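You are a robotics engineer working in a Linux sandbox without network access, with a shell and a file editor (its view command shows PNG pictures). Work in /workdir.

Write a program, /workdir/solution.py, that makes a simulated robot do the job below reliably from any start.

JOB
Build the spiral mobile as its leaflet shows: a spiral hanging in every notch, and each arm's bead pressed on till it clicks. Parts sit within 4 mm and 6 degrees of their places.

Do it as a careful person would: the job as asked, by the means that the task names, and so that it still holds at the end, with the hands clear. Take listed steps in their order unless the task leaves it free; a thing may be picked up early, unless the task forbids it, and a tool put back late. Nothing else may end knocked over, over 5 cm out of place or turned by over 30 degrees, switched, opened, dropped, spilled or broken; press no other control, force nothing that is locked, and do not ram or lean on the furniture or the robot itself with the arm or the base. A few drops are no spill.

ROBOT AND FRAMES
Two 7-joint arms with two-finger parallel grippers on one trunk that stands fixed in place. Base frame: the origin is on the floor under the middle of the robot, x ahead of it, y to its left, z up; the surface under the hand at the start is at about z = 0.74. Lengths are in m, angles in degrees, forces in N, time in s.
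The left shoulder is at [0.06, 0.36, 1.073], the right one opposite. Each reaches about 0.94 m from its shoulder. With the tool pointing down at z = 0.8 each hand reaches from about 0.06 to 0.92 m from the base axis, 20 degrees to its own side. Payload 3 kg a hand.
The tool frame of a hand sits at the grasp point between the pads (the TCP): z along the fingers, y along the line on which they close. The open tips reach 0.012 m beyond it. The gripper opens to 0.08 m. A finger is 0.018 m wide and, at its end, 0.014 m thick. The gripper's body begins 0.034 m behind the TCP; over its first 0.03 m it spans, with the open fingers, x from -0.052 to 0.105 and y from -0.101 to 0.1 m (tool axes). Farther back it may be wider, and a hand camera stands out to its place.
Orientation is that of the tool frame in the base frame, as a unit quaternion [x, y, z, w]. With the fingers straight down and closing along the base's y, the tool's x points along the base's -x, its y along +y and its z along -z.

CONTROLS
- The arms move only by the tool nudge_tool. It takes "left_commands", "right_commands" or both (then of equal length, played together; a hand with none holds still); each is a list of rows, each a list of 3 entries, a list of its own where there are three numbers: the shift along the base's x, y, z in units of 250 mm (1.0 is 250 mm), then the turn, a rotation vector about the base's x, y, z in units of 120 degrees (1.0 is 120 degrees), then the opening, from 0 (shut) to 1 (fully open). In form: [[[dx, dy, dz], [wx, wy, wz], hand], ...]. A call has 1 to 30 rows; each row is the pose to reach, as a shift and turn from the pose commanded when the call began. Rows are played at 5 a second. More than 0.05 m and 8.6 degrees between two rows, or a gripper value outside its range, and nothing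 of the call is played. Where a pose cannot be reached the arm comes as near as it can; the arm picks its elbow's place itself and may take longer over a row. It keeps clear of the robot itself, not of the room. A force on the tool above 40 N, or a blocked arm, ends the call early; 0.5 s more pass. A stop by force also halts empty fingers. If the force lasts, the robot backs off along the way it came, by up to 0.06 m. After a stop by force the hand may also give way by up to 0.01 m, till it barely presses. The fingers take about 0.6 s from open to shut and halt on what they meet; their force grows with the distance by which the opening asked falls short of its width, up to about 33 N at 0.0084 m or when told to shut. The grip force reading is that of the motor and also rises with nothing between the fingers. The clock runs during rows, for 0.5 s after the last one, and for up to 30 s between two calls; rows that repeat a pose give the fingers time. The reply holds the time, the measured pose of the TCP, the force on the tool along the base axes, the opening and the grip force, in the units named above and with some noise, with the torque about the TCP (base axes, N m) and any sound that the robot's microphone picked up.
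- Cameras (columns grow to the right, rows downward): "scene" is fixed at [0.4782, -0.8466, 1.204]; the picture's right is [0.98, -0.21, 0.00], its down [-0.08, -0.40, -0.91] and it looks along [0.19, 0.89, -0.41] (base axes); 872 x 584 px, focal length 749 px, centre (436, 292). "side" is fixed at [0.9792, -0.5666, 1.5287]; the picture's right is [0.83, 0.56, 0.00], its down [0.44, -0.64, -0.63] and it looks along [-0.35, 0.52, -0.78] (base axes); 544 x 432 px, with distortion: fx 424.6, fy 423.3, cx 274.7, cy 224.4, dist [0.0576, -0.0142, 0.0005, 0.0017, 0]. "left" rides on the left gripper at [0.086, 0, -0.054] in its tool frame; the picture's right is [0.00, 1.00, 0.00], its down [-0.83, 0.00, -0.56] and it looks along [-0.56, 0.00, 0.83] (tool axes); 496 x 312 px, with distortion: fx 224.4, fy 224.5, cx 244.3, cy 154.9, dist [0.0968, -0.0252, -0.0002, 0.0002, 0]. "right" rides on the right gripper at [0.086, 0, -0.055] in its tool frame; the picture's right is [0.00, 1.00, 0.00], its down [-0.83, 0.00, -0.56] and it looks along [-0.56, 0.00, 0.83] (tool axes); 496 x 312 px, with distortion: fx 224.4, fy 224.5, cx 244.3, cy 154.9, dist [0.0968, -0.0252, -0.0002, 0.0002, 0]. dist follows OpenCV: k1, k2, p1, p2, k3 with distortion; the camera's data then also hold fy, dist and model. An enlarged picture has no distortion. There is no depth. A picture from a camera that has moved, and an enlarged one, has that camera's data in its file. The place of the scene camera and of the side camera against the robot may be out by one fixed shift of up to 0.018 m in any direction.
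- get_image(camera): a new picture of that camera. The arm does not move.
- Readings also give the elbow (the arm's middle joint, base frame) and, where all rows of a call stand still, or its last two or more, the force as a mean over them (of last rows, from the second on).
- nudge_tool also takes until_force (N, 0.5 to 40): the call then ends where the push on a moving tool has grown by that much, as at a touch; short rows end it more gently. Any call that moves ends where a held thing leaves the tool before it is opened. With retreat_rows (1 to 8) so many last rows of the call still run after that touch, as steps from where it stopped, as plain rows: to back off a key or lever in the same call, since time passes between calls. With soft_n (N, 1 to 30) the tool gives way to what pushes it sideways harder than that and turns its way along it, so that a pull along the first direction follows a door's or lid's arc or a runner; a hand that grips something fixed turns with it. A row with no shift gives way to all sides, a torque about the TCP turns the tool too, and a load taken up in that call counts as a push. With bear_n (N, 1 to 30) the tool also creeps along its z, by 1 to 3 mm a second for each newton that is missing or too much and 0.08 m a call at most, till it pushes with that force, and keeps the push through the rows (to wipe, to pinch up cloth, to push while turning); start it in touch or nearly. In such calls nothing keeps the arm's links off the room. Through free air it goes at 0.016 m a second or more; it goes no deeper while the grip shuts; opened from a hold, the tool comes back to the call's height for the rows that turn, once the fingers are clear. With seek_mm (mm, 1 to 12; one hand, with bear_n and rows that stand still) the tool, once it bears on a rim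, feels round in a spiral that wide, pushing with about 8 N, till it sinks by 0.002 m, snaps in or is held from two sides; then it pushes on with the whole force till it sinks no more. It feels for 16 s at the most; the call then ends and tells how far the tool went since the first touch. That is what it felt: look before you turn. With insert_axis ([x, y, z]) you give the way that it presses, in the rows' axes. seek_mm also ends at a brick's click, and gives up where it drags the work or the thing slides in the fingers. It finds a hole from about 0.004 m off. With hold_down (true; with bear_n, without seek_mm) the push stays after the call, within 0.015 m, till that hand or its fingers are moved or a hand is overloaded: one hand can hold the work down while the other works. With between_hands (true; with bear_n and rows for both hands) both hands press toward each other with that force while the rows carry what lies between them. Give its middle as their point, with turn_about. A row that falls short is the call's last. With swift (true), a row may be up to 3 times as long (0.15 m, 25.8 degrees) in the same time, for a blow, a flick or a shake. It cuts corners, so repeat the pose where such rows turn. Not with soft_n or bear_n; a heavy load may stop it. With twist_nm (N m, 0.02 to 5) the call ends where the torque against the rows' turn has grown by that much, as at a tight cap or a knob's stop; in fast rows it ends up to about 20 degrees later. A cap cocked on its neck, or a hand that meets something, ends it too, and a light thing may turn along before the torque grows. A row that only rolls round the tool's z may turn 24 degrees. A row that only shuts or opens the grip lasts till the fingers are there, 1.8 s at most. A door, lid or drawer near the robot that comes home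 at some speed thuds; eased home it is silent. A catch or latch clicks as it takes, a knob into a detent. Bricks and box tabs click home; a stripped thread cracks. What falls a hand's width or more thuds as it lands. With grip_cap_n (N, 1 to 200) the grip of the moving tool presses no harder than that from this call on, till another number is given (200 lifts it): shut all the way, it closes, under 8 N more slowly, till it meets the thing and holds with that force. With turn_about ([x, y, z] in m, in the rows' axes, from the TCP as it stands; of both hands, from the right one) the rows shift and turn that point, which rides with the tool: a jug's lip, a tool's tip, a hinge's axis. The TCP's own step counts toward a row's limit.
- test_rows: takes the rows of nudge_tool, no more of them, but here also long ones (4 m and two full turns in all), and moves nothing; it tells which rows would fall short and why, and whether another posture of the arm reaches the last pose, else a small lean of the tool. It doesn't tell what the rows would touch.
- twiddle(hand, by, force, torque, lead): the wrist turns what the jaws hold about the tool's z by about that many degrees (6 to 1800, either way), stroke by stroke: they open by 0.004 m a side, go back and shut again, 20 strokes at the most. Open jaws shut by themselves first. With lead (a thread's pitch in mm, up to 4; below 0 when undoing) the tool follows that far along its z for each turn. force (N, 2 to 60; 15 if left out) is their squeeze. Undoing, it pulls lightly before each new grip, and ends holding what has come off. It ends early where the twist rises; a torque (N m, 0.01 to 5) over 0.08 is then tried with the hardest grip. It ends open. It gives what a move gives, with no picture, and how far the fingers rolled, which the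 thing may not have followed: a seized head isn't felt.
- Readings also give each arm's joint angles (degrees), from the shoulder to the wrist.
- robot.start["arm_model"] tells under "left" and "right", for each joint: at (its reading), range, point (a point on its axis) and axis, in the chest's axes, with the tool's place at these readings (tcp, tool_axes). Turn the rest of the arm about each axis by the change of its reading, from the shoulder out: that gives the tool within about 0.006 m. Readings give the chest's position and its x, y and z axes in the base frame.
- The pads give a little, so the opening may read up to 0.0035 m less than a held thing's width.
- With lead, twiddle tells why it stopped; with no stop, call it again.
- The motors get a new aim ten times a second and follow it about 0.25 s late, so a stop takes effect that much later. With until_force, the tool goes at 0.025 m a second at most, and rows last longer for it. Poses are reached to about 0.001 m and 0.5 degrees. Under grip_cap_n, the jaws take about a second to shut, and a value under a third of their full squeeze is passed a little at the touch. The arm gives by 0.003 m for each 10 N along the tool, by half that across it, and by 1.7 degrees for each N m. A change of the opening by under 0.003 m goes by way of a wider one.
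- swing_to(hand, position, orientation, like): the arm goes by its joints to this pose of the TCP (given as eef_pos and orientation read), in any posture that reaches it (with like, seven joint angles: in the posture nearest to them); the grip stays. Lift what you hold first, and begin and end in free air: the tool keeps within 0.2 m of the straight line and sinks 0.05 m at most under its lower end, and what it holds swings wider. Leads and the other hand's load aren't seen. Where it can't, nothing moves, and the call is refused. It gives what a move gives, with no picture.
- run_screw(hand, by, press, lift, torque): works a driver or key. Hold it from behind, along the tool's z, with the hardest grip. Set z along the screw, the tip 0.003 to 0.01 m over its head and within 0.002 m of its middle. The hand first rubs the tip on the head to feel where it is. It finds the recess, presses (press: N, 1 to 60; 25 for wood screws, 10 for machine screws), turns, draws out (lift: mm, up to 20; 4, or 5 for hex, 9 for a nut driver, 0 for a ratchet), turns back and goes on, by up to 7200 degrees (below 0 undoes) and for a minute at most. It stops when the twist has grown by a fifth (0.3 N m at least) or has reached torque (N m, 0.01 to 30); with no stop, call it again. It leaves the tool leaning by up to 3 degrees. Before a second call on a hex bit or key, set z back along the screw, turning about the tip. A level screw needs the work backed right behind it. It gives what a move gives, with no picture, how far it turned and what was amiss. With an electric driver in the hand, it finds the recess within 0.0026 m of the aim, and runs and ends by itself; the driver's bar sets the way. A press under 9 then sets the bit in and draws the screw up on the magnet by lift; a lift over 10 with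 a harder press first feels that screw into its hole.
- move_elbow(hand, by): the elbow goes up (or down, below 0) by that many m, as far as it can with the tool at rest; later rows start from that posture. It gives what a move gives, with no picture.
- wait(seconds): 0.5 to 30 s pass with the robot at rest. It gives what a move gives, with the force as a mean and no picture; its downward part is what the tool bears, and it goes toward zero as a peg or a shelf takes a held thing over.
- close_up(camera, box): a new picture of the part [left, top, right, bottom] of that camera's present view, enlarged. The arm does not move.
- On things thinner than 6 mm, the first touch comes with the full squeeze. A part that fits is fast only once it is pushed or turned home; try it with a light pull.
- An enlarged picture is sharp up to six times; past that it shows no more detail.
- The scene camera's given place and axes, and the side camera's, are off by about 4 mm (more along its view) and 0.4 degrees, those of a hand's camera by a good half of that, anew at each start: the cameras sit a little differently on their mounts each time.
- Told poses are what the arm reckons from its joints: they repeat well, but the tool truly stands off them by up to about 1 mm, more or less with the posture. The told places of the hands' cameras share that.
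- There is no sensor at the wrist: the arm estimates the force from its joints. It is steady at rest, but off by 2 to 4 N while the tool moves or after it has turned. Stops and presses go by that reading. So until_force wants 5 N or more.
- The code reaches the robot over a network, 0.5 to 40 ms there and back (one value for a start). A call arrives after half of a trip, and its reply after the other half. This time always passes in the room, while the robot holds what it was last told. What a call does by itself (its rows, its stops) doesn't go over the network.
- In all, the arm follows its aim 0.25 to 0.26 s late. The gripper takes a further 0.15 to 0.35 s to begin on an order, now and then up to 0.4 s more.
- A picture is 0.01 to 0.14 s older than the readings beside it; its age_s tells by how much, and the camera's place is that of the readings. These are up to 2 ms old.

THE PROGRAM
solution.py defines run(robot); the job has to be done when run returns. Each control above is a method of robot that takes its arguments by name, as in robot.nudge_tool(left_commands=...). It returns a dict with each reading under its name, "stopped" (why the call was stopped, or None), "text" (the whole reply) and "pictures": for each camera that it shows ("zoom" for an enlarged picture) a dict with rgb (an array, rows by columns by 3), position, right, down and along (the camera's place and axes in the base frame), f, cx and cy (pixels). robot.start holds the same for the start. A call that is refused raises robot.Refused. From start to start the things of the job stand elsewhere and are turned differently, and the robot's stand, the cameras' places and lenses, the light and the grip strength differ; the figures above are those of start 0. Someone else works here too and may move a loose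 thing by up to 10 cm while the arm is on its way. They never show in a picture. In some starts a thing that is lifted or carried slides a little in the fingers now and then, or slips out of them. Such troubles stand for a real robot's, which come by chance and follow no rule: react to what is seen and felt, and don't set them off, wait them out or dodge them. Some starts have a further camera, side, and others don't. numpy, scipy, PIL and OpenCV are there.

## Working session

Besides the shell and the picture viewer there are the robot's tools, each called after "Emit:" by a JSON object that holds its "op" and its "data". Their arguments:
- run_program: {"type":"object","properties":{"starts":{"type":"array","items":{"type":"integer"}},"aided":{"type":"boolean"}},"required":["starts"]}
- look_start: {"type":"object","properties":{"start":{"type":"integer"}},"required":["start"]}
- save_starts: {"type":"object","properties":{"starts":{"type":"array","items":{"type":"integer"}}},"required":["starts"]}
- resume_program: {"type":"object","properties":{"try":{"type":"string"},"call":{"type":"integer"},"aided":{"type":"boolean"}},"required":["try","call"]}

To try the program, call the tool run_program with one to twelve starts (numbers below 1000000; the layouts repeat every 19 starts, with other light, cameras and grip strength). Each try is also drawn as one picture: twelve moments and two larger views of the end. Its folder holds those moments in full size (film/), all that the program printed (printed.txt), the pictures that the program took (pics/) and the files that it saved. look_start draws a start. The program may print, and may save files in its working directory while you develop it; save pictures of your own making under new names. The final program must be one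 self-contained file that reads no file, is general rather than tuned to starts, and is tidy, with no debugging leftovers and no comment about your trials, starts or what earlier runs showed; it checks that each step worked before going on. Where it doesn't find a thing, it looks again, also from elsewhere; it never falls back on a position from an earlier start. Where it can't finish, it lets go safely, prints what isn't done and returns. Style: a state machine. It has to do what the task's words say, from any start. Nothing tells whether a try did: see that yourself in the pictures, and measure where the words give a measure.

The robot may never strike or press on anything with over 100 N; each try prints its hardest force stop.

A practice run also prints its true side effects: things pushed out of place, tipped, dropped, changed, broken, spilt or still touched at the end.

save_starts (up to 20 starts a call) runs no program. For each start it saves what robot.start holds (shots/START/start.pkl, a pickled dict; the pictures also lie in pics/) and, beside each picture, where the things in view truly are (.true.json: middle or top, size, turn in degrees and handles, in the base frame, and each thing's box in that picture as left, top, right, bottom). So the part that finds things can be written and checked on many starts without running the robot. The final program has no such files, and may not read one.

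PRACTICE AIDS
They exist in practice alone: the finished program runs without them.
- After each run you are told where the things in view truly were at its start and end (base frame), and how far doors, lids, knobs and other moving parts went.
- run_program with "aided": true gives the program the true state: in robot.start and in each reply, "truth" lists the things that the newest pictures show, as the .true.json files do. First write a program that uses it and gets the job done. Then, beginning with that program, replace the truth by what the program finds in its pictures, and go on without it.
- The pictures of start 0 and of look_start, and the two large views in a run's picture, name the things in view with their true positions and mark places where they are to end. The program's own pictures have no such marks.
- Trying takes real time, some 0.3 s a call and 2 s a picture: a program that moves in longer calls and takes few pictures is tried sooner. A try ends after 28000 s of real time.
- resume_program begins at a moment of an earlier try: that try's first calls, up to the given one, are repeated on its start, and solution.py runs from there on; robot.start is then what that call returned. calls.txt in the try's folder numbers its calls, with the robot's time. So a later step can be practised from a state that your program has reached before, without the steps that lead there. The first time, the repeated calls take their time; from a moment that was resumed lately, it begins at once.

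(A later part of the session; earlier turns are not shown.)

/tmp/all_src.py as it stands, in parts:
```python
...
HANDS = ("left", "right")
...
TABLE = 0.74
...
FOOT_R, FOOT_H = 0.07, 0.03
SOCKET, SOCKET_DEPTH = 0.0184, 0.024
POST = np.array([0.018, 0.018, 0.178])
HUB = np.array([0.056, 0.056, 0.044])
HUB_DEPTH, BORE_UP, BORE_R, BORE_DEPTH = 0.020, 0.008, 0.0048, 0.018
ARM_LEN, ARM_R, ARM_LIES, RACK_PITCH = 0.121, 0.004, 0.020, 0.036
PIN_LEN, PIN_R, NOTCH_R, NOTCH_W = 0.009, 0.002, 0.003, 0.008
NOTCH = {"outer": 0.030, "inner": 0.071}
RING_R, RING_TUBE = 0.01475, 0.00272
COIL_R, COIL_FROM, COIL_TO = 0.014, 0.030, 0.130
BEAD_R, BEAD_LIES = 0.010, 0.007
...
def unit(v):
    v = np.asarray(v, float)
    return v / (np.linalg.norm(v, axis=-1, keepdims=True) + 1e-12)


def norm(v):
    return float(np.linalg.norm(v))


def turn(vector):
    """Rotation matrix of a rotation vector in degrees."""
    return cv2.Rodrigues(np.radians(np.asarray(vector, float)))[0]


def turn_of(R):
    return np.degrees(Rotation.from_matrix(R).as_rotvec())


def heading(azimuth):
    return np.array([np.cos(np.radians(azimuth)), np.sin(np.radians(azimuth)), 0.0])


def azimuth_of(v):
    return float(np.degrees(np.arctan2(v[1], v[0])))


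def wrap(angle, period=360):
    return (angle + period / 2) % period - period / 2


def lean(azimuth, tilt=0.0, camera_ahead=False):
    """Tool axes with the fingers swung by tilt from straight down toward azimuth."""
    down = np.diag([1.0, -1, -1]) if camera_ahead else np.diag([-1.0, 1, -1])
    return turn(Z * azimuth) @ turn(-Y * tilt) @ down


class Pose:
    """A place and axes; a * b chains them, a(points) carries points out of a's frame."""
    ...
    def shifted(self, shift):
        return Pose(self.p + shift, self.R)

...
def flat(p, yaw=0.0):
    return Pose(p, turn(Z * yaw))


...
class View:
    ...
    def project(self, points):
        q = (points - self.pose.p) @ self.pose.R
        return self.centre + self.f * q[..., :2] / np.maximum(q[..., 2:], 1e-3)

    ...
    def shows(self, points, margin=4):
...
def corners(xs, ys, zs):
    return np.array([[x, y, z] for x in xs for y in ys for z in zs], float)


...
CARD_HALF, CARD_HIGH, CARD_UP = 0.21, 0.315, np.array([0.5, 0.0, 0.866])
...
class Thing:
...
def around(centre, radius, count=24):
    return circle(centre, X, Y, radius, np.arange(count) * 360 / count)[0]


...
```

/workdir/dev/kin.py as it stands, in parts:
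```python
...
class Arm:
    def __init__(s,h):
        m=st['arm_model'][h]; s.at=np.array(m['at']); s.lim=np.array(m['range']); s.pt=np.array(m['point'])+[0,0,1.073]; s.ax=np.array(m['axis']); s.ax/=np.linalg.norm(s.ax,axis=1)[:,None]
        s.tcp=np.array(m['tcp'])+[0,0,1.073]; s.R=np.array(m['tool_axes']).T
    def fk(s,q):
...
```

```bash
cd /workdir; cat > src/e_plan.py <<'E'
# ---------------------------------------------------------------- reach and clearance

class Chain:
    """The joints of one arm, from the robot's own model."""

    def __init__(self, model, chest):
        self.at, self.limits = np.array(model["at"]), np.array(model["range"])
        self.points, self.axes = chest(model["point"]), unit(model["axis"]) @ chest.R.T
        self.tool = chest * Pose(model["tcp"], np.array(model["tool_axes"]).T)
        self.shoulder = self.points[0]

    def forward(self, q):
        """The tool's pose, and a point and the axis of each joint."""
        R, p, points, axes = np.eye(3), np.zeros(3), np.empty((7, 3)), np.empty((7, 3))
        for k in range(7):
            points[k], axes[k] = R @ self.points[k] + p, R @ self.axes[k]
            R = R @ turn(self.axes[k] * (q[k] - self.at[k]))
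            p = points[k] - R @ self.points[k]
        return Pose(p, R) * self.tool, points, axes

    def margin(self, q):
        """How many degrees a posture keeps from the joints' limits and from a stretched elbow."""
        return min(np.min(q - self.limits[:, 0]), np.min(self.limits[:, 1] - q), q[3] - 40)

    def solve(self, goal, q, settle=0):
        """The posture near q that reaches the goal, or None. Settling steps ease it away from the limits."""
        middle, half = self.limits.mean(1), np.ptp(self.limits, axis=1) / 2
        for k in range(settle + 25):
            tool, points, axes = self.forward(q)
            error = np.r_[goal.p - tool.p, 0.3 * np.radians(turn_of(goal.R @ tool.R.T))]
            if k >= settle and norm(error) < 3e-4:
                return q if self.margin(q) > 6 else None
            J = np.vstack([np.cross(axes, tool.p - points).T, 0.3 * axes.T])
            inverse = J.T @ np.linalg.inv(J @ J.T + 2e-4 * np.eye(6))
            ease = -(k < settle) * (0.3 * ((q - middle) / half) ** 7 + 0.003 * np.eye(7)[2] * q[2])
            step = inverse @ error + ease - inverse @ (J @ ease)
            q = np.clip(q + np.degrees(step) * min(1, 0.35 / (np.abs(step).max() + 1e-9)), *self.limits.T)
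        return None

    def posture(self, goal, *then):
        """A posture for the goal, elbow up, from which the further poses are reached too; or None."""
        flange = goal(-Z * 0.207) - self.shoulder
        if norm(flange) > 0.8:
            return None
        best, best_merit = None, -1e9
        for twist, bend in ((0, 55), (-100, 70), (100, 70)):
            q = np.array([azimuth_of(flange) * self.axes[0, 2], 20, 0, 110, twist, bend, 0.0])
            tool, _, axes = self.forward(q)
            q[6] = np.clip(wrap(turn_of(goal.R @ tool.R.T) @ axes[6] + 45) - 45, *(self.limits[6] + [10, -10]))
            path = [self.solve(goal, q, 14)]
            for pose in then:
                path.append(None if path[-1] is None else self.solve(pose, path[-1]))
            if path[-1] is not None:
                merit = min(min(self.margin(q), 30, np.hypot(q[5], 0.3 * q[4])) for q in path) - abs(path[0][2]) / 10
                if merit > best_merit:
                    best, best_merit = path[0], merit
            if best_merit > 12 or (twist == 0 and goal.R[2, 2] < -0.95):
                break
        return best


def block(xs, ys, zs, pitch=0.0):
    low, high = np.sort([xs, ys, zs], axis=1).T
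    return (low + high) / 2, (high - low) / 2, turn(Y * pitch)


HAND_BLOCKS = [block((-0.023, 0.023), (-0.101, 0.101), (-0.050, -0.034)),
               block((-0.031, 0.031), (-0.103, 0.103), (-0.105, -0.050)),
               block((-0.053, 0.0), (-0.04, 0.04), (-0.104, -0.062)),
               block((0.083, 0.103), (-0.013, 0.013), (-0.078, -0.050), -45),
               block((0.027, 0.088), (-0.007, 0.007), (-0.0925, -0.0805), -26)]
WRIST = np.array([[0, 0, -0.135, 0.055], [0, 0, -0.185, 0.062], [0, 0, -0.235, 0.060]])


def finger_blocks(opening):
    steps = (((0.0, 0.0145), (-0.007, 0.012)), ((0.007, 0.021), (-0.021, -0.007)), ((0.007, 0.027), (-0.034, -0.021)))
    return [block((-0.0095, 0.0095), side * (opening / 2 + np.array(ys)), zs) for ys, zs in steps for side in (1, -1)]


def balls(points, radius):
    points = np.atleast_2d(points)
    return np.c_[points, np.full(len(points), radius)]


def carried(pose, body):
    return np.c_[pose(body[:, :3]), body[:, 3]]


def gap_between(a, b):
    if not len(a) or not len(b):
        return 1.0
    return float(np.min(np.linalg.norm(a[:, None, :3] - b[:, :3], axis=2) - a[:, 3:] - b[:, 3]))


def hand_gap(tool, opening, obstacles):
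    """The least distance from a hand, with its camera and wrist, to the obstacles' balls and the table."""
    local = carried(tool.inverse(), obstacles)
    local = local[np.linalg.norm(local[:, :3] + Z * 0.1, axis=1) < 0.3]
    gap = gap_between(WRIST, local)
    for middle, half, R in HAND_BLOCKS:
        gap = min(gap, tool(middle)[2] - np.abs(tool.R[2] @ R) @ half - TABLE)
    if len(local):
        for middle, half, R in HAND_BLOCKS + finger_blocks(opening):
            outside = np.maximum(np.abs((local[:, :3] - middle) @ R) - half, 0)
            gap = min(gap, np.min(np.linalg.norm(outside, axis=1) - local[:, 3]))
    return gap


def forearm_gap(joints, obstacles):
    forearm = balls(np.linspace(joints[4], joints[3], 6), 0.072)
    return min(gap_between(forearm, obstacles), joints[4, 2] - 0.072 - TABLE)


SIGNS = corners((-1, 0, 1), (-1, 0, 1), (-1, 0, 1))
BODIES = {
    "foot": np.vstack([balls(around(-Z * 0.008, r, n), 0.008) for r, n in ((0.063, 40), (0.04, 16))]
                      + [balls(around(-Z * 0.022, 0.063, 40), 0.008)]),
    "post": balls(np.linspace(-Z * 0.08, Z * 0.08, 17), 0.0115),
    "hub": np.vstack([balls(SIGNS * (HUB / 2 - 0.006), 0.007), balls(np.zeros(3), 0.022)]),
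    "arm": balls(np.linspace(X * 0.003, X * 0.117, 20), 0.0045),
    "spiral": np.vstack([balls(np.linspace(-X * (COIL_FROM + 0.012), -X * (COIL_TO - 0.012), 9), COIL_R + 0.0005),
                         balls(around(np.zeros(3), RING_R, 10), 0.004)]),
    "bead": balls(np.zeros(3), BEAD_R),
    "leaflet": balls(np.array([Y * y + CARD_UP * up + X * 0.008 for y in np.linspace(-0.2, 0.2, 21)
                               for up in np.linspace(0.005, CARD_HIGH - 0.01, 16)]), 0.011),
}


def body_of(things):
    return np.vstack([np.zeros((0, 4))] + [carried(thing.pose, BODIES[thing.kind]) for thing in things])


class Mobile:
    """What is built so far. Arm k sticks out of the hub's face at the hub's yaw + 90 k degrees."""

    def __init__(self, foot):
        self.foot, self.post, self.hub = foot, None, None
        self.arms, self.spirals, self.beads = set(), set(), set()

    @staticmethod
    def finished(place, yaw=180.0):
        mobile = Mobile(flat([*place[:2], TABLE + FOOT_H], yaw))
        mobile.post = mobile.seat_of_post()
        mobile.hub = mobile.seat_of_hub()
        mobile.arms = mobile.beads = set(range(4))
        mobile.spirals = {(k, notch) for k in range(4) for notch in NOTCH}
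        return mobile

    def seat_of_post(self):
        return self.foot * Pose(Z * (POST[2] / 2 - SOCKET_DEPTH))

    def seat_of_hub(self):
        return self.post * Pose(Z * (POST[2] / 2 - HUB_DEPTH + HUB[2] / 2))

    def seat_of_arm(self, k, droop=0.0):
        bottom = Pose(X * (HUB[0] / 2 - BORE_DEPTH) + Z * BORE_UP, turn(Y * droop))
        return self.hub * flat((0, 0, 0), 90 * k) * bottom * flat(X * ARM_LEN, 180)

    def arm(self, k):
        return self.seat_of_arm(k, 2.5)

    def parts(self):
        parts = [Thing(kind, pose) for kind, pose in (("foot", self.foot), ("post", self.post), ("hub", self.hub)) if pose]
        parts += [Thing("arm", self.arm(k)) for k in self.arms]
        parts += [Thing("spiral", hanging(self.arm(k), NOTCH[notch])) for k, notch in self.spirals]
        return parts + [Thing("bead", bead_seat(self.arm(k))) for k in self.beads]


def hanging(arm, along, drop=RING_R - RING_TUBE - NOTCH_R):
    """The pose of a spiral whose ring is around the arm, so far from its tip and so far under its axis."""
    inward = heading(arm.yaw)
    return Pose(arm(X * along) - Z * drop, np.c_[Z, np.cross(-inward, Z), -inward])


def bead_seat(arm):
    return arm * Pose(X * (PIN_LEN - BEAD_LIES), np.c_[Z, Y, -X])


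def grasps(thing, for_use):
    """Ways to take a lying part, best first, as (tool pose, openings): to build it in, or merely to move it."""
    pose, yaw, ways = thing.pose, thing.pose.yaw, []

    def add(point, azimuths, tilts, ahead, openings, cost=0.0, rise=0.0):
        for azimuth in azimuths:
            for tilt in tilts:
                tips = 0.0125 * np.cos(np.radians(tilt)) + 0.008 * abs(np.sin(np.radians(tilt)))
                place = [*point[:2], max(point[2] + rise, TABLE + tips + 0.001)]
                effort = cost + abs(tilt - tilts[0]) / 10 + abs(wrap(azimuth)) / 150
                ways.append((effort, Pose(place, lean(azimuth, tilt, ahead)), openings))

    if thing.kind == "post":
        for along in (pose.R[:, 2], -pose.R[:, 2]):
            for shift in (0.0, -0.015, 0.015, -0.03):
                if for_use:
                    add(pose.p + along * shift, [azimuth_of(along)], (35, 28, 20), True, (0.04, 0.03), abs(shift) * 60)
                else:
                    add(pose.p + along * shift, [azimuth_of(along)], (0, 10, 18), False, (0.04, 0.03), abs(shift) * 60)
    elif thing.kind == "hub":
        for ahead in (False, True):
            add(pose.p, yaw + np.arange(0, 360, 90), (0, 8, 15, 22), ahead, (0.078, 0.068), 1.0 * ahead, 0.009)
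    elif thing.kind == "arm":
        add(pose(X * 0.0505), [yaw], (15, 8, 0, 20), False, (0.024, 0.018), rise=0.0025)
        if not for_use:
            add(pose(X * 0.0505), [yaw + 180], (0, 15), False, (0.024, 0.018), 1.0, 0.0025)
    elif thing.kind == "spiral":
        if for_use:
            add(pose(-X * 0.045), [yaw], (0, 5, 10), True, (0.046, 0.038))
        for back in () if for_use else (0.07, 0.09, 0.11):
            for ahead in (True, False):
                add(pose(-X * back), [yaw, yaw + 180], (0, 10, 20, 28), ahead, (0.046, 0.038), back * 20 + 0.5 * (not ahead))
    else:
        add(pose.p, np.arange(0, 360, 30), (0,), True, (0.04, 0.03))
        add(pose.p, np.arange(0, 360, 30), (0, 8, 15), False, (0.04, 0.03), 0.3)
        if not for_use:
            add(pose.p, np.arange(-60, 61, 30), (22, 30), True, (0.04, 0.03), 2.5)
    return [way[1:] for way in sorted(ways, key=lambda way: way[0])]


HOVER = 0.085


class Grasp:
    def __init__(self, hand, tool, opening, posture, gap):
        self.hand, self.tool, self.opening, self.posture, self.gap = hand, tool, opening, posture, gap


def check_grasp(chain, hand, tool, openings, obstacles, least=0.002):
    """The grasp with its clearance, if the hand gets there straight from above; else None."""
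    gaps = [hand_gap(tool, opening, obstacles) for opening in openings]
    opening = openings[0] if gaps[0] > min(0.005, max(gaps) - 0.001) else openings[-1]
    gap = gaps[openings.index(opening)]
    for height in np.arange(0.02, HOVER + 0.1, 0.02):
        if gap < least:
            return None
        gap = min(gap, hand_gap(tool.shifted(Z * height), opening, obstacles))
    q = chain.posture(tool.shifted(Z * HOVER), tool)
    if q is None or gap < least:
        return None
    gap = min(gap, forearm_gap(chain.forward(chain.solve(tool, q))[1], obstacles))
    return Grasp(hand, tool, opening, q, gap) if gap >= least else None


def best_grasp(chain, hand, thing, for_use, obstacles, accept=lambda tool: True):
    """The first grasp with ample clearance, or else the clearest one."""
    best = None
    for tool, openings in grasps(thing, for_use):
        grasp = check_grasp(chain, hand, tool, openings, obstacles, best.gap + 0.002 if best else 0.002)
        if grasp and accept(tool):
            best = grasp
            if best.gap > 0.006:
                break
    return best


class Floor:
    """A map of where the table is bare, apart from the mobile's own parts."""
    CELL, LOW = 0.005, np.array([0.3, -0.7])

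    def __init__(self):
        self.grid = corners(0.3 + self.CELL * np.arange(150), -0.7 + self.CELL * np.arange(280), (TABLE,))
        self.bare = np.zeros(len(self.grid), bool)
        self.distance = None

    def add(self, classes):
        seen = classes.view.shows(self.grid, 2) & (np.linalg.norm(self.grid - classes.view.pose.p, axis=1) < 0.6)
        at = np.rint(classes.view.project(self.grid[seen])).astype(int)
        self.bare[seen] |= (classes.grey & (classes.value > 0.4))[at[:, 1], at[:, 0]]

    def finish(self, things, foot, leaflet):
        bare = self.bare.copy()
        for x, y, z, radius in body_of([thing for thing in things if thing.pose.p[2] < TABLE + ARM_LIES - 0.002 or thing.kind == "hub"]):
            bare |= np.hypot(self.grid[:, 0] - x, self.grid[:, 1] - y) < radius + 0.008 + 0.6 * (z - TABLE)
        bare |= np.linalg.norm((self.grid - foot.p)[:, :2], axis=1) < FOOT_R
        if leaflet:
            local = leaflet.pose.inverse()(self.grid)
            bare &= (local[:, 0] < 0) | (np.abs(local[:, 1]) > CARD_HALF)
        bare = ndimage.binary_closing(bare.reshape(150, 280), np.ones((2, 2)))
        self.distance = ndimage.distance_transform_edt(np.pad(bare, 1))[1:-1, 1:-1] * self.CELL

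    def room(self, points):
        """The distance from these points to the table's edge or to the nearest foreign thing."""
        at = (np.asarray(points)[..., :2] - self.LOW) / self.CELL
        return ndimage.map_coordinates(self.distance, np.moveaxis(np.atleast_2d(at), -1, 0), order=1)


def off_path(points, a, b):
    """The level distances of points from the straight way between a and b."""
    points, a, way = np.atleast_2d(points)[:, :2], a[:2], (b - a)[:2]
    share = np.clip((points - a) @ way / (way @ way + 1e-9), 0, 1)
    return np.linalg.norm(points - a - np.outer(share, way), axis=1)


def in_the_way(thing, start, place):
    """Whether a part lies where the foot is drawn along, or too near the mobile to be picked up later."""
    body = body_of([thing])
    if np.min(off_path(body, start, place) - body[:, 3]) < FOOT_R + 0.008:
        return True
    return norm((thing.middle - place)[:2]) < {"bead": 0.17, "hub": 0.125}.get(thing.kind, 0.0)


def choose_place(chains, floor, things, foot, leaflet):
    """Where the mobile is best built: in reach, over the table, and clear of the parts that are still to be picked."""
    best, best_cost = foot.p, np.inf
    others = [thing for thing in things if thing.kind != "post"]
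    for place in corners(np.arange(0.57, 0.78, 0.01), np.arange(-0.22, 0.16, 0.01), (foot.p[2],)):
        if norm((place - chains["right"].shoulder)[:2]) > 0.755:
            continue
        room = floor.room(np.linspace(foot.p, place, 12))
        if room.min() < min(FOOT_R + 0.005, room[0] - 0.003) or room[-1] < FOOT_R + 0.015:
            continue
        cost = 3 * norm(place - foot.p) + 2 * np.mean(floor.room(place - np.outer(np.arange(0.12, 0.19, 0.01), X)) < 0.01)
        if leaflet:
            cost += 100 * max(0, 0.13 + leaflet.pose.inverse()(place)[0])
        for thing in others:
            cost += in_the_way(thing, foot.p, place) * {"bead": 0.5, "hub": 0.7}.get(thing.kind, 20)
            if thing.kind in ("spiral", "arm"):
                grip, wanted = (thing.pose(-X * 0.045), 0.25) if thing.kind == "spiral" else (thing.pose(X * 0.05), 0.19)
                cost += (max(0, wanted - norm((grip - place)[:2])) / 0.04) ** 2
        if cost < best_cost:
            best, best_cost = place, cost
    return best


E
cat > dev/simplan.py <<'E'
exec(open('/workdir/dev/lib.py').read()); exec(open('/workdir/dev/maps.py').read())
import time
st=pickle.load(open('/workdir/shots/0/start.pkl','rb'))
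chains={h:Chain(st['arm_model'][h],Pose(st['chest position'],np.array(st['chest axes']).T)) for h in HANDS}
if __name__=='__main__':
    L,R=chains['left'],chains['right']
    for P in ([.58,-.15],[.58,.1],[.68,-.15],[.68,.05],[.75,-.1]):
        for t in(75,90,100):
            t0=time.time(); a=Pose([P[0]-.19,P[1],.9],lean(0,t,True)); b=Pose([P[0]-.06,P[1],.875],a.R); q=L.posture(a,b)
            print(P,t,q if q is None else (q.round(0),L.solve(b,q).round(0),L.forward(q)[1][3:5].round(2).tolist()),round(time.time()-t0,2))
    for P in ([.58,.06],[.66,.14],[.82,-.03]):
        for az in(-45,-20,0,25,50,75):
            a=Pose([*P,.88],lean(az,55)); q=R.posture(a,a.shifted(-Z*.045),Pose([.66,-.08,.835],a.R)); print(P,az,q if q is None else q.round(0))
    for p,az,t,ah in(([.6,-.2,.76],0,35,True),([.8,-.1,.76],0,35,True),([.5,.15,.76],20,0,True),([.8,-.3,.76],0,0,False)):
        C=L if p[1]>0 else R; print(p,C.posture(Pose(p,lean(az,t,ah))))
E
python3 dev/simplan.py
```

```text
[0.58, -0.15] 75 (array([ 82.,  28., -10., 121., -95.,  64., -31.]), array([  73.,   39.,  -16.,  108., -103.,   53.,  -31.]), [[0.11, 0.14, 1.31], [0.21, -0.1, 1.03]]) 0.01
[0.58, -0.15] 90 (array([ 86.,  35., -11., 120., -99.,  79., -24.]), array([  77.,   44.,  -17.,  107., -108.,   68.,  -23.]), [[0.09, 0.12, 1.29], [0.18, -0.11, 0.98]]) 0.01
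[0.58, -0.15] 100 (array([  88.,   40.,  -12.,  117., -101.,   88.,  -21.]), array([  79.,   49.,  -17.,  105., -109.,   78.,  -20.]), [[0.09, 0.1, 1.26], [0.17, -0.12, 0.94]]) 0.01
[0.58, 0.1] 75 (array([  63.,    3.,   -6.,  161., -118.,   67.,  -14.]), array([  54.,   18.,  -14.,  144., -134.,   59.,  -11.]), [[0.11, 0.27, 1.38], [0.21, 0.12, 1.04]]) 0.01
[0.58, 0.1] 90 (array([  71.,   14.,   -7.,  160., -115.,   86.,   -5.]), array([  61.,   26.,  -15.,  145., -132.,   78.,   -3.]), [[0.12, 0.22, 1.36], [0.18, 0.11, 0.99]]) 0.01
[0.58, 0.1] 100 (array([  75.,   23.,   -8.,  157., -112.,   97.,    0.]), array([  65.,   33.,  -17.,  143., -128.,   90.,    1.]), [[0.12, 0.17, 1.33], [0.17, 0.1, 0.95]]) 0.01
[0.68, -0.15] 75 (array([  74.,   33.,  -14.,  113., -101.,   56.,  -33.]), array([  64.,   47.,  -17.,   94., -105.,   46.,  -35.]), [[0.15, 0.13, 1.29], [0.31, -0.1, 1.02]]) 0.01
[0.68, -0.15] 90 (array([  78.,   39.,  -15.,  112., -107.,   71.,  -25.]), array([  68.,   52.,  -18.,   94., -112.,   60.,  -26.]), [[0.14, 0.11, 1.27], [0.28, -0.11, 0.98]]) 0.01
[0.68, -0.15] 100 (array([  80.,   44.,  -16.,  110., -109.,   81.,  -21.]), array([  70.,   56.,  -19.,   92., -115.,   70.,  -22.]), [[0.13, 0.09, 1.25], [0.27, -0.12, 0.94]]) 0.01
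[0.68, 0.05] 75 (array([  59.,   15.,  -11.,  143., -124.,   59.,  -17.]), array([  51.,   30.,  -15.,  123., -133.,   49.,  -15.]), [[0.15, 0.23, 1.36], [0.31, 0.08, 1.03]]) 0.01
[0.68, 0.05] 90 (array([  65.,   22.,  -12.,  144., -124.,   78.,  -10.]), array([  56.,   35.,  -17.,  125., -134.,   68.,   -8.]), [[0.16, 0.19, 1.34], [0.28, 0.06, 0.99]]) 0.01
[0.68, 0.05] 100 (array([  69.,   29.,  -13.,  142., -123.,   89.,   -5.]), array([  60.,   41.,  -18.,  124., -133.,   80.,   -4.]), [[0.16, 0.16, 1.31], [0.27, 0.06, 0.95]]) 0.01
[0.75, -0.1] 75 (array([  67.,   33.,  -16.,  113., -110.,   51.,  -30.]), array([  56.,   49.,  -18.,   90., -112.,   40.,  -33.]), [[0.18, 0.15, 1.29], [0.38, -0.06, 1.03]]) 0.01
[0.75, -0.1] 90 (array([  71.,   39.,  -17.,  113., -115.,   67.,  -21.]), array([  60.,   53.,  -19.,   91., -119.,   56.,  -23.]), [[0.17, 0.12, 1.27], [0.35, -0.07, 0.98]]) 0.01
[0.75, -0.1] 100 (array([  73.,   44.,  -18.,  112., -117.,   77.,  -17.]), array([  62.,   58.,  -20.,   89., -121.,   66.,  -19.]), [[0.16, 0.1, 1.25], [0.34, -0.07, 0.95]]) 0.01
[0.58, 0.06] -45 [ 92.  56. -52.  97. -17.  52. 110.]
[0.58, 0.06] -20 [111.  77. -69. 113.  31.  21.  65.]
[0.58, 0.06] 0 [ 83.  55. -32.  96. 111. -25. -49.]
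[0.58, 0.06] 25 None
[0.58, 0.06] 50 [  51.   30.  -12.  111.  146.   19. -148.]
[0.58, 0.06] 75 [  11.   33.   28.  112.  101.   22. -140.]
[0.66, 0.14] -45 None
[0.66, 0.14] -20 [ 90.  75. -63.  84.   8.  31.  80.]
[0.66, 0.14] 0 None
[0.66, 0.14] 25 [ 73.  61. -35.  75. 132.  -5. -91.]
[0.66, 0.14] 50 [  48.   47.   -5.   83.  127.    9. -128.]
[0.66, 0.14] 75 [  15.   50.   31.   89.   73.   15. -115.]
[0.82, -0.03] -45 [ 54.  75. -46.  54. -13.  54.  94.]
[0.82, -0.03] -20 [ 68.  79. -62.  78.  23.  18.  58.]
[0.82, -0.03] 0 [ 54.  64. -44.  84. -22.  -5.  69.]
[0.82, -0.03] 25 None
[0.82, -0.03] 50 [  25.   53.   -2.   76.   93.   22. -108.]
[0.82, -0.03] 75 [   9.   58.   13.   69.   61.   41. -106.]
[0.6, -0.2, 0.76] [   5.197    35.9149    7.6434  119.3093 -133.3382   14.12    -38.9553]
[0.8, -0.1, 0.76] [  10.9518   61.0203    7.3441   78.7786  -68.1219   14.6546 -104.2444]
[0.5, 0.15, 0.76] [  24.9335   27.4237    0.4747  137.2652   -0.8268   15.3202 -133.8655]
[0.8, -0.3, 0.76] [ 4.6066 59.3525 -0.0087 72.7404  0.0096 47.9074  4.6167]
```

```bash
cd /workdir; ls; ls src dev runs; wc src/*
```

```text
__pycache__
dev
pics
runs
shots
solution.py
src
start0
dev:
base.py
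calib.py
calib2.py
e1.py
kin.py
last.sh
layouts.pkl
layouts.py
lib.py
maps.py
mk.sh
mont.py
mosaic.py
shots.py
showp.py
simplan.py
tdet.py

runs:
002_start2
003_start0
004_start0
004_start1
004_start13
004_start16
004_start5
004_start8
005_start0
006_start0
007_start3
008_start3
009_start3
010_start3
011_start3
012_start3
013_start3
014_start3
015_start3
016_start3
017_start1
017_start13
017_start3
017_start8

src:
a_head.py
b_fit.py
c_shapes.py
d_find.py
e_plan.py
  108   407  3165 src/a_head.py
  197  1264  9476 src/b_fit.py
   84   623  4098 src/c_shapes.py
  206  1322 10841 src/d_find.py
  323  1988 15559 src/e_plan.py
  918  5604 43139 total
```

```bash
cd /workdir; cat src/a_head.py src/b_fit.py
```

```text
"""Builds the spiral mobile.

The foot is used as a turntable: the right hand turns it by the hub, so that every arm is worked on
while it points at the robot. All places come from the hand cameras, which are first calibrated on
the robot's own finger pads.
"""
import cv2
import numpy as np
from scipy import ndimage
from scipy.spatial.transform import Rotation

X, Y, Z = np.eye(3)
HANDS = ("left", "right")
SIDE = {"left": 1, "right": -1}
OTHER = {"left": "right", "right": "left"}

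TABLE = 0.74

# Sizes of the parts (m).
FOOT_R, FOOT_H = 0.07, 0.03
SOCKET, SOCKET_DEPTH = 0.0184, 0.024
POST = np.array([0.018, 0.018, 0.178])
HUB = np.array([0.056, 0.056, 0.044])
HUB_DEPTH, BORE_UP, BORE_R, BORE_DEPTH = 0.020, 0.008, 0.0048, 0.018
ARM_LEN, ARM_R, ARM_LIES, RACK_PITCH = 0.121, 0.004, 0.020, 0.036
PIN_LEN, PIN_R, NOTCH_R, NOTCH_W = 0.009, 0.002, 0.003, 0.008
NOTCH = {"outer": 0.030, "inner": 0.071}
RING_R, RING_TUBE = 0.01475, 0.00272
COIL_R, COIL_FROM, COIL_TO = 0.014, 0.030, 0.130
BEAD_R, BEAD_LIES = 0.010, 0.007

# The leaflet's outer spirals and beads, counter-clockwise from above.
COLOURS = ("green", "blue", "yellow", "purple")


# ---------------------------------------------------------------- geometry

def unit(v):
    v = np.asarray(v, float)
    return v / (np.linalg.norm(v, axis=-1, keepdims=True) + 1e-12)


def norm(v):
    return float(np.linalg.norm(v))


def turn(vector):
    """Rotation matrix of a rotation vector in degrees."""
    return cv2.Rodrigues(np.radians(np.asarray(vector, float)))[0]


def turn_of(R):
    return np.degrees(Rotation.from_matrix(R).as_rotvec())


def heading(azimuth):
    return np.array([np.cos(np.radians(azimuth)), np.sin(np.radians(azimuth)), 0.0])


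def azimuth_of(v):
    return float(np.degrees(np.arctan2(v[1], v[0])))


def wrap(angle, period=360):
    return (angle + period / 2) % period - period / 2


def lean(azimuth, tilt=0.0, camera_ahead=False):
    """Tool axes with the fingers swung by tilt from straight down toward azimuth."""
    down = np.diag([1.0, -1, -1]) if camera_ahead else np.diag([-1.0, 1, -1])
    return turn(Z * azimuth) @ turn(-Y * tilt) @ down


class Pose:
    """A place and axes; a * b chains them, a(points) carries points out of a's frame."""

    def __init__(self, p=(0, 0, 0), R=None):
        self.p = np.array(p, float)
        self.R = np.eye(3) if R is None else np.array(R, float)

    def __mul__(self, other):
        return Pose(self(other.p), self.R @ other.R)

    def __call__(self, points):
        return np.asarray(points, float) @ self.R.T + self.p

    def inverse(self):
        return Pose(-self.R.T @ self.p, self.R.T)

    def shifted(self, shift):
        return Pose(self.p + shift, self.R)

    def stepped(self, x):
        """Moved by x[:3] and turned by x[3:6] degrees, both in its own axes."""
        return Pose(self(x[:3]), self.R @ turn(x[3:6]))

    def toward(self, other, share):
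        return Pose(self.p + (other.p - self.p) * share, turn(turn_of(other.R @ self.R.T) * share) @ self.R)

    @property
    def yaw(self):
        return azimuth_of(self.R[:, 0])


def flat(p, yaw=0.0):
    return Pose(p, turn(Z * yaw))


# ---------------------------------------------------------------- pictures and outline fitting

# A tint is one or two weightings of red, green and blue that rise from outside a part to inside it.
DARK = -np.ones(3) / 3
WARM = np.array([1.0, 0.0, -1.0])
DARK_WOOD = DARK + 0.5 * WARM
LIGHT_WOOD = np.r_[WARM, -0.3, 0.8, 0.0]


class View:
    """An undistorted picture with the pose of its camera (x right, y down, z ahead)."""

    def __init__(self, picture, mount=Pose(), white=np.ones(3), tool=None, opening=0.08):
        told = Pose(picture["position"], np.array([picture[k] for k in ("right", "down", "along")]).T)
        self.pose = told * mount
        self.f, self.centre = picture["f"], np.array([picture["cx"], picture["cy"]])
        self.rgb = (picture["rgb"] / white).astype(np.float32)
        self.smooth = cv2.GaussianBlur(self.rgb, (0, 0), 1.0)
        self.size = np.array(self.rgb.shape[1::-1])
        self.tool, self.opening = tool, opening

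    def project(self, points):
        q = (points - self.pose.p) @ self.pose.R
        return self.centre + self.f * q[..., :2] / np.maximum(q[..., 2:], 1e-3)

    def on_level(self, pixels, height):
        """Where the rays of these pixels meet the level plane at that height."""
        q = (np.asarray(pixels, float) - self.centre) / self.f
        ray = np.concatenate([q, np.ones_like(q[..., :1])], -1) @ self.pose.R.T
        return self.pose.p + ray * (height - self.pose.p[2]) / np.minimum(ray[..., 2:], -1e-3)

    def sample(self, pixels, image=None):
        pixels = pixels.astype(np.float32)
        return cv2.remap(self.smooth if image is None else image, pixels[..., 0], pixels[..., 1],
                         cv2.INTER_LINEAR, borderMode=cv2.BORDER_REPLICATE)

    def finger_mask(self):
        """The pixels that the camera's own fingers cover."""
        mask = np.zeros(self.rgb.shape[:2], np.uint8)
        if self.tool is not None:
            for side in (1, -1):
                for block in FINGER_BLOCKS:
                    pixels = self.project(self.tool((block + Y * self.opening / 2) * [1, side, 1]))
                    cv2.fillConvexPoly(mask, cv2.convexHull(np.clip(pixels, -9000, 9000).astype(np.int32)), 1)
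        return mask

    def shows(self, points, margin=4):
        if not hasattr(self, "covered"):
            self.covered = self.finger_mask()
        pixels = self.project(points)
        inside = np.all((pixels > margin) & (pixels < self.size - 1 - margin), -1)
        at = np.clip(pixels, 0, self.size - 1).astype(int)
        return inside & (self.covered[at[..., 1], at[..., 0]] == 0)


def corners(xs, ys, zs):
    return np.array([[x, y, z] for x in xs for y in ys for z in zs], float)


FINGER_BLOCKS = (corners((-0.0095, 0.0095), (0.0, 0.0145), (-0.010, 0.0125)),
                 np.vstack([corners((-0.010, 0.010), (0.007, 0.0155), (-0.008,)),
                            corners((-0.013, 0.013), (0.007, 0.028), (-0.036,))]))


def edge(points, along, inward, tint, seen=True):
    """Outline points as rows: place, direction, way to the inside, what marks the inside, whether seen."""
    rows = np.empty((len(points), 16))
    rows[:, :3], rows[:, 3:6], rows[:, 6:9], rows[:, 9:15], rows[:, 15] = points, along, inward, np.resize(tint, 6), seen
    return rows


def spaced(a, b, count):
    return np.asarray(a, float) + np.outer((np.arange(count) + 0.5) / count, np.subtract(b, a))


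def line_edge(a, b, inward, tint, count, seen=True):
    return edge(spaced(a, b, count), unit(np.subtract(b, a)), inward, tint, seen)


def circle(centre, u, v, radius, angles):
    """Points of a circle in the plane of u and v, with their tangents and outward directions."""
    c, s = np.cos(np.radians(angles))[:, None], np.sin(np.radians(angles))[:, None]
    return centre + radius * (c * u + s * v), c * v - s * u, c * u + s * v


def tube_edge(points, along, radius, eye, tint):
    side = unit(np.cross(along, points - eye))
    return np.vstack([edge(points + s * radius * side, along, -s * side, tint) for s in (1, -1)])


def box_edge(half, eye, tint, pitch=0.004, trim=0.002):
    """The silhouette of a box about the origin."""
    rows = []
    for k in range(3):
        i, j = (k + 1) % 3, (k + 2) % 3
        for a in (1, -1):
            for b in (1, -1):
                mid, end = np.zeros(3), np.eye(3)[k] * (half[k] - trim)
                mid[i], mid[j] = a * half[i], b * half[j]
                seen = (a * eye[i] > half[i]) != (b * eye[j] > half[j])
                rows.append(line_edge(mid - end, mid + end, -unit(mid), tint, max(8, int(2 * half[k] / pitch)), seen))
    return np.vstack(rows)


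def placed(outline, pose):
    """Turns the outline of a part in its own frame into one of a six-number step from that pose."""
    def moved(x, view):
        at = pose.stepped(x)
        rows = outline(at.inverse()(view.pose.p))
        rows[:, :3], rows[:, 3:6], rows[:, 6:9] = at(rows[:, :3]), rows[:, 3:6] @ at.R.T, rows[:, 6:9] @ at.R.T
        return rows
    return moved


def probe(outline, x, sigma, view, hidden):
    """Pixels and inward normals of the seen outline, and how each unknown moves it along them."""
    rows = outline(x, view)
    keep = (rows[:, 15] > 0) & view.shows(rows[:, :3])
    if hidden is not None:
        keep &= ~hidden(rows[:, :3], view)
    rows = rows[keep]
    pixels = view.project(rows[:, :3])
    along = unit(view.project(rows[:, :3] + 1e-4 * rows[:, 3:6]) - pixels)
    normal = along[:, ::-1] * [1, -1]
    normal *= np.sign(np.sum(normal * (view.project(rows[:, :3] + 1e-4 * rows[:, 6:9]) - pixels), 1))[:, None]
    slope = np.zeros((len(rows), len(x)))
    for k in np.flatnonzero(sigma):
        nudged = view.project(outline(x + np.eye(len(x))[k] * sigma[k] * 0.01, view)[keep, :3])
        slope[:, k] = np.sum((nudged - pixels) * normal, 1) * 100
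    return pixels, normal, rows[:, 9:15].reshape(-1, 2, 3), slope


def edge_profiles(view, pixels, normal, tint, width):
    """How strongly the inside's tint sets in at each step along the normals."""
    steps = np.arange(-width - 1, width + 2)[None, :, None]
    along = normal[:, None, ::-1] * [1, -1]
    colour = sum(view.sample(pixels[:, None] + steps * normal[:, None] + k * along) for k in (-1.5, 0, 1.5)) / 3
    rise = (colour[:, 2:] - colour[:, :-2]) @ tint.transpose(0, 2, 1)
    return rise.max(2) / (colour.mean((1, 2))[:, None] + 10)


def coarse_step(strength, slope, offset, reach, random):
    """The step of the unknowns that lays most outline points on edges, by annealed sampling."""
    score = np.maximum(strength, 0)
    score = score / (score + 0.06)
    width, rows = score.shape[1] // 2, np.arange(len(score))
    typical = np.median(np.linalg.norm(slope, axis=1))
    elite, spread = np.zeros((1, slope.shape[1])), 1.3 * reach
    while True:
        blur = max(1.0, 0.22 * spread * typical)
        soft = ndimage.gaussian_filter1d(ndimage.maximum_filter1d(score, 2 * int(blur) + 1, axis=1), blur, axis=1)
        tries = elite[random.integers(len(elite), size=1500)] + spread * random.standard_normal((1500, slope.shape[1]))
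        tries = np.vstack([tries, elite])
        at = np.clip(np.rint(tries @ slope.T).astype(int) + width, 0, 2 * width)
        merit = soft[rows, at].mean(1) - 0.004 * np.sum((tries + offset) ** 2, 1)
        elite = tries[np.argsort(-merit)[:25]]
        if spread * typical < 1.0:
            return elite[0]
        spread *= 0.55


def fit(outline, sigma, views, hidden=None, search=(1.0, 0.25)):
    """Lays an outline on the edges in the views. Gives the unknowns and the share of points that found an edge."""
    sigma = np.asarray(sigma, float)
    z, support, random = np.zeros(len(sigma)), 0.0, np.random.default_rng(0)
    for reach in (*search, 0, 0, 0):
        probes = [(v, probe(outline, z * sigma, sigma, v, hidden)) for v in views]
        probes = [(v, p) for v, p in probes if len(p[0])]
        if sum(len(p[0]) for _, p in probes) < 12:
            return z * sigma, 0.0
        slope = np.vstack([p[3] for _, p in probes])
        width = int(np.clip(3 * reach * np.linalg.norm(slope, axis=1).max(), 4, 120))
        strength = np.vstack([edge_profiles(v, *p[:3], width) for v, p in probes])
        if reach:
            z += coarse_step(strength, slope, z, reach, random) * (sigma > 0)
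            continue
        rows = np.arange(len(slope))
        peak = np.argmax((strength * np.exp(-np.arange(-width, width + 1) ** 2 / 32))[:, 1:-1], 1) + 1
        before, top, after = (strength[rows, peak + k] for k in (-1, 0, 1))
        gap = peak - width + np.clip(0.5 * (before - after) / np.minimum(before - 2 * top + after, -1e-6), -1, 1)
        trust = np.clip(top / 0.05, 0, 1) ** 2 * (top >= np.maximum(before, after))
        step = np.zeros(len(z))
        for _ in range(6):
            weight = trust / (1 + (gap - slope @ step) ** 2) ** 2 / 4
            step = np.linalg.solve(slope.T * weight @ slope + np.eye(len(z)), slope.T @ (weight * gap) - z)
        z += step
        support = float(np.mean((trust > 0.3) & (np.abs(gap - slope @ step) < 1.5)))
    return z * sigma, support


def fit_pose(outline, guess, shift, angle, views, hidden=None):
    """The pose of a part, from a guess that is good to these shifts (m) and angles along its own axes."""
    sigma = np.r_[np.broadcast_to(shift, 3), np.broadcast_to(angle, 3)]
    x, support = fit(placed(outline, guess), sigma, views, hidden)
    return guess.stepped(x), support
```

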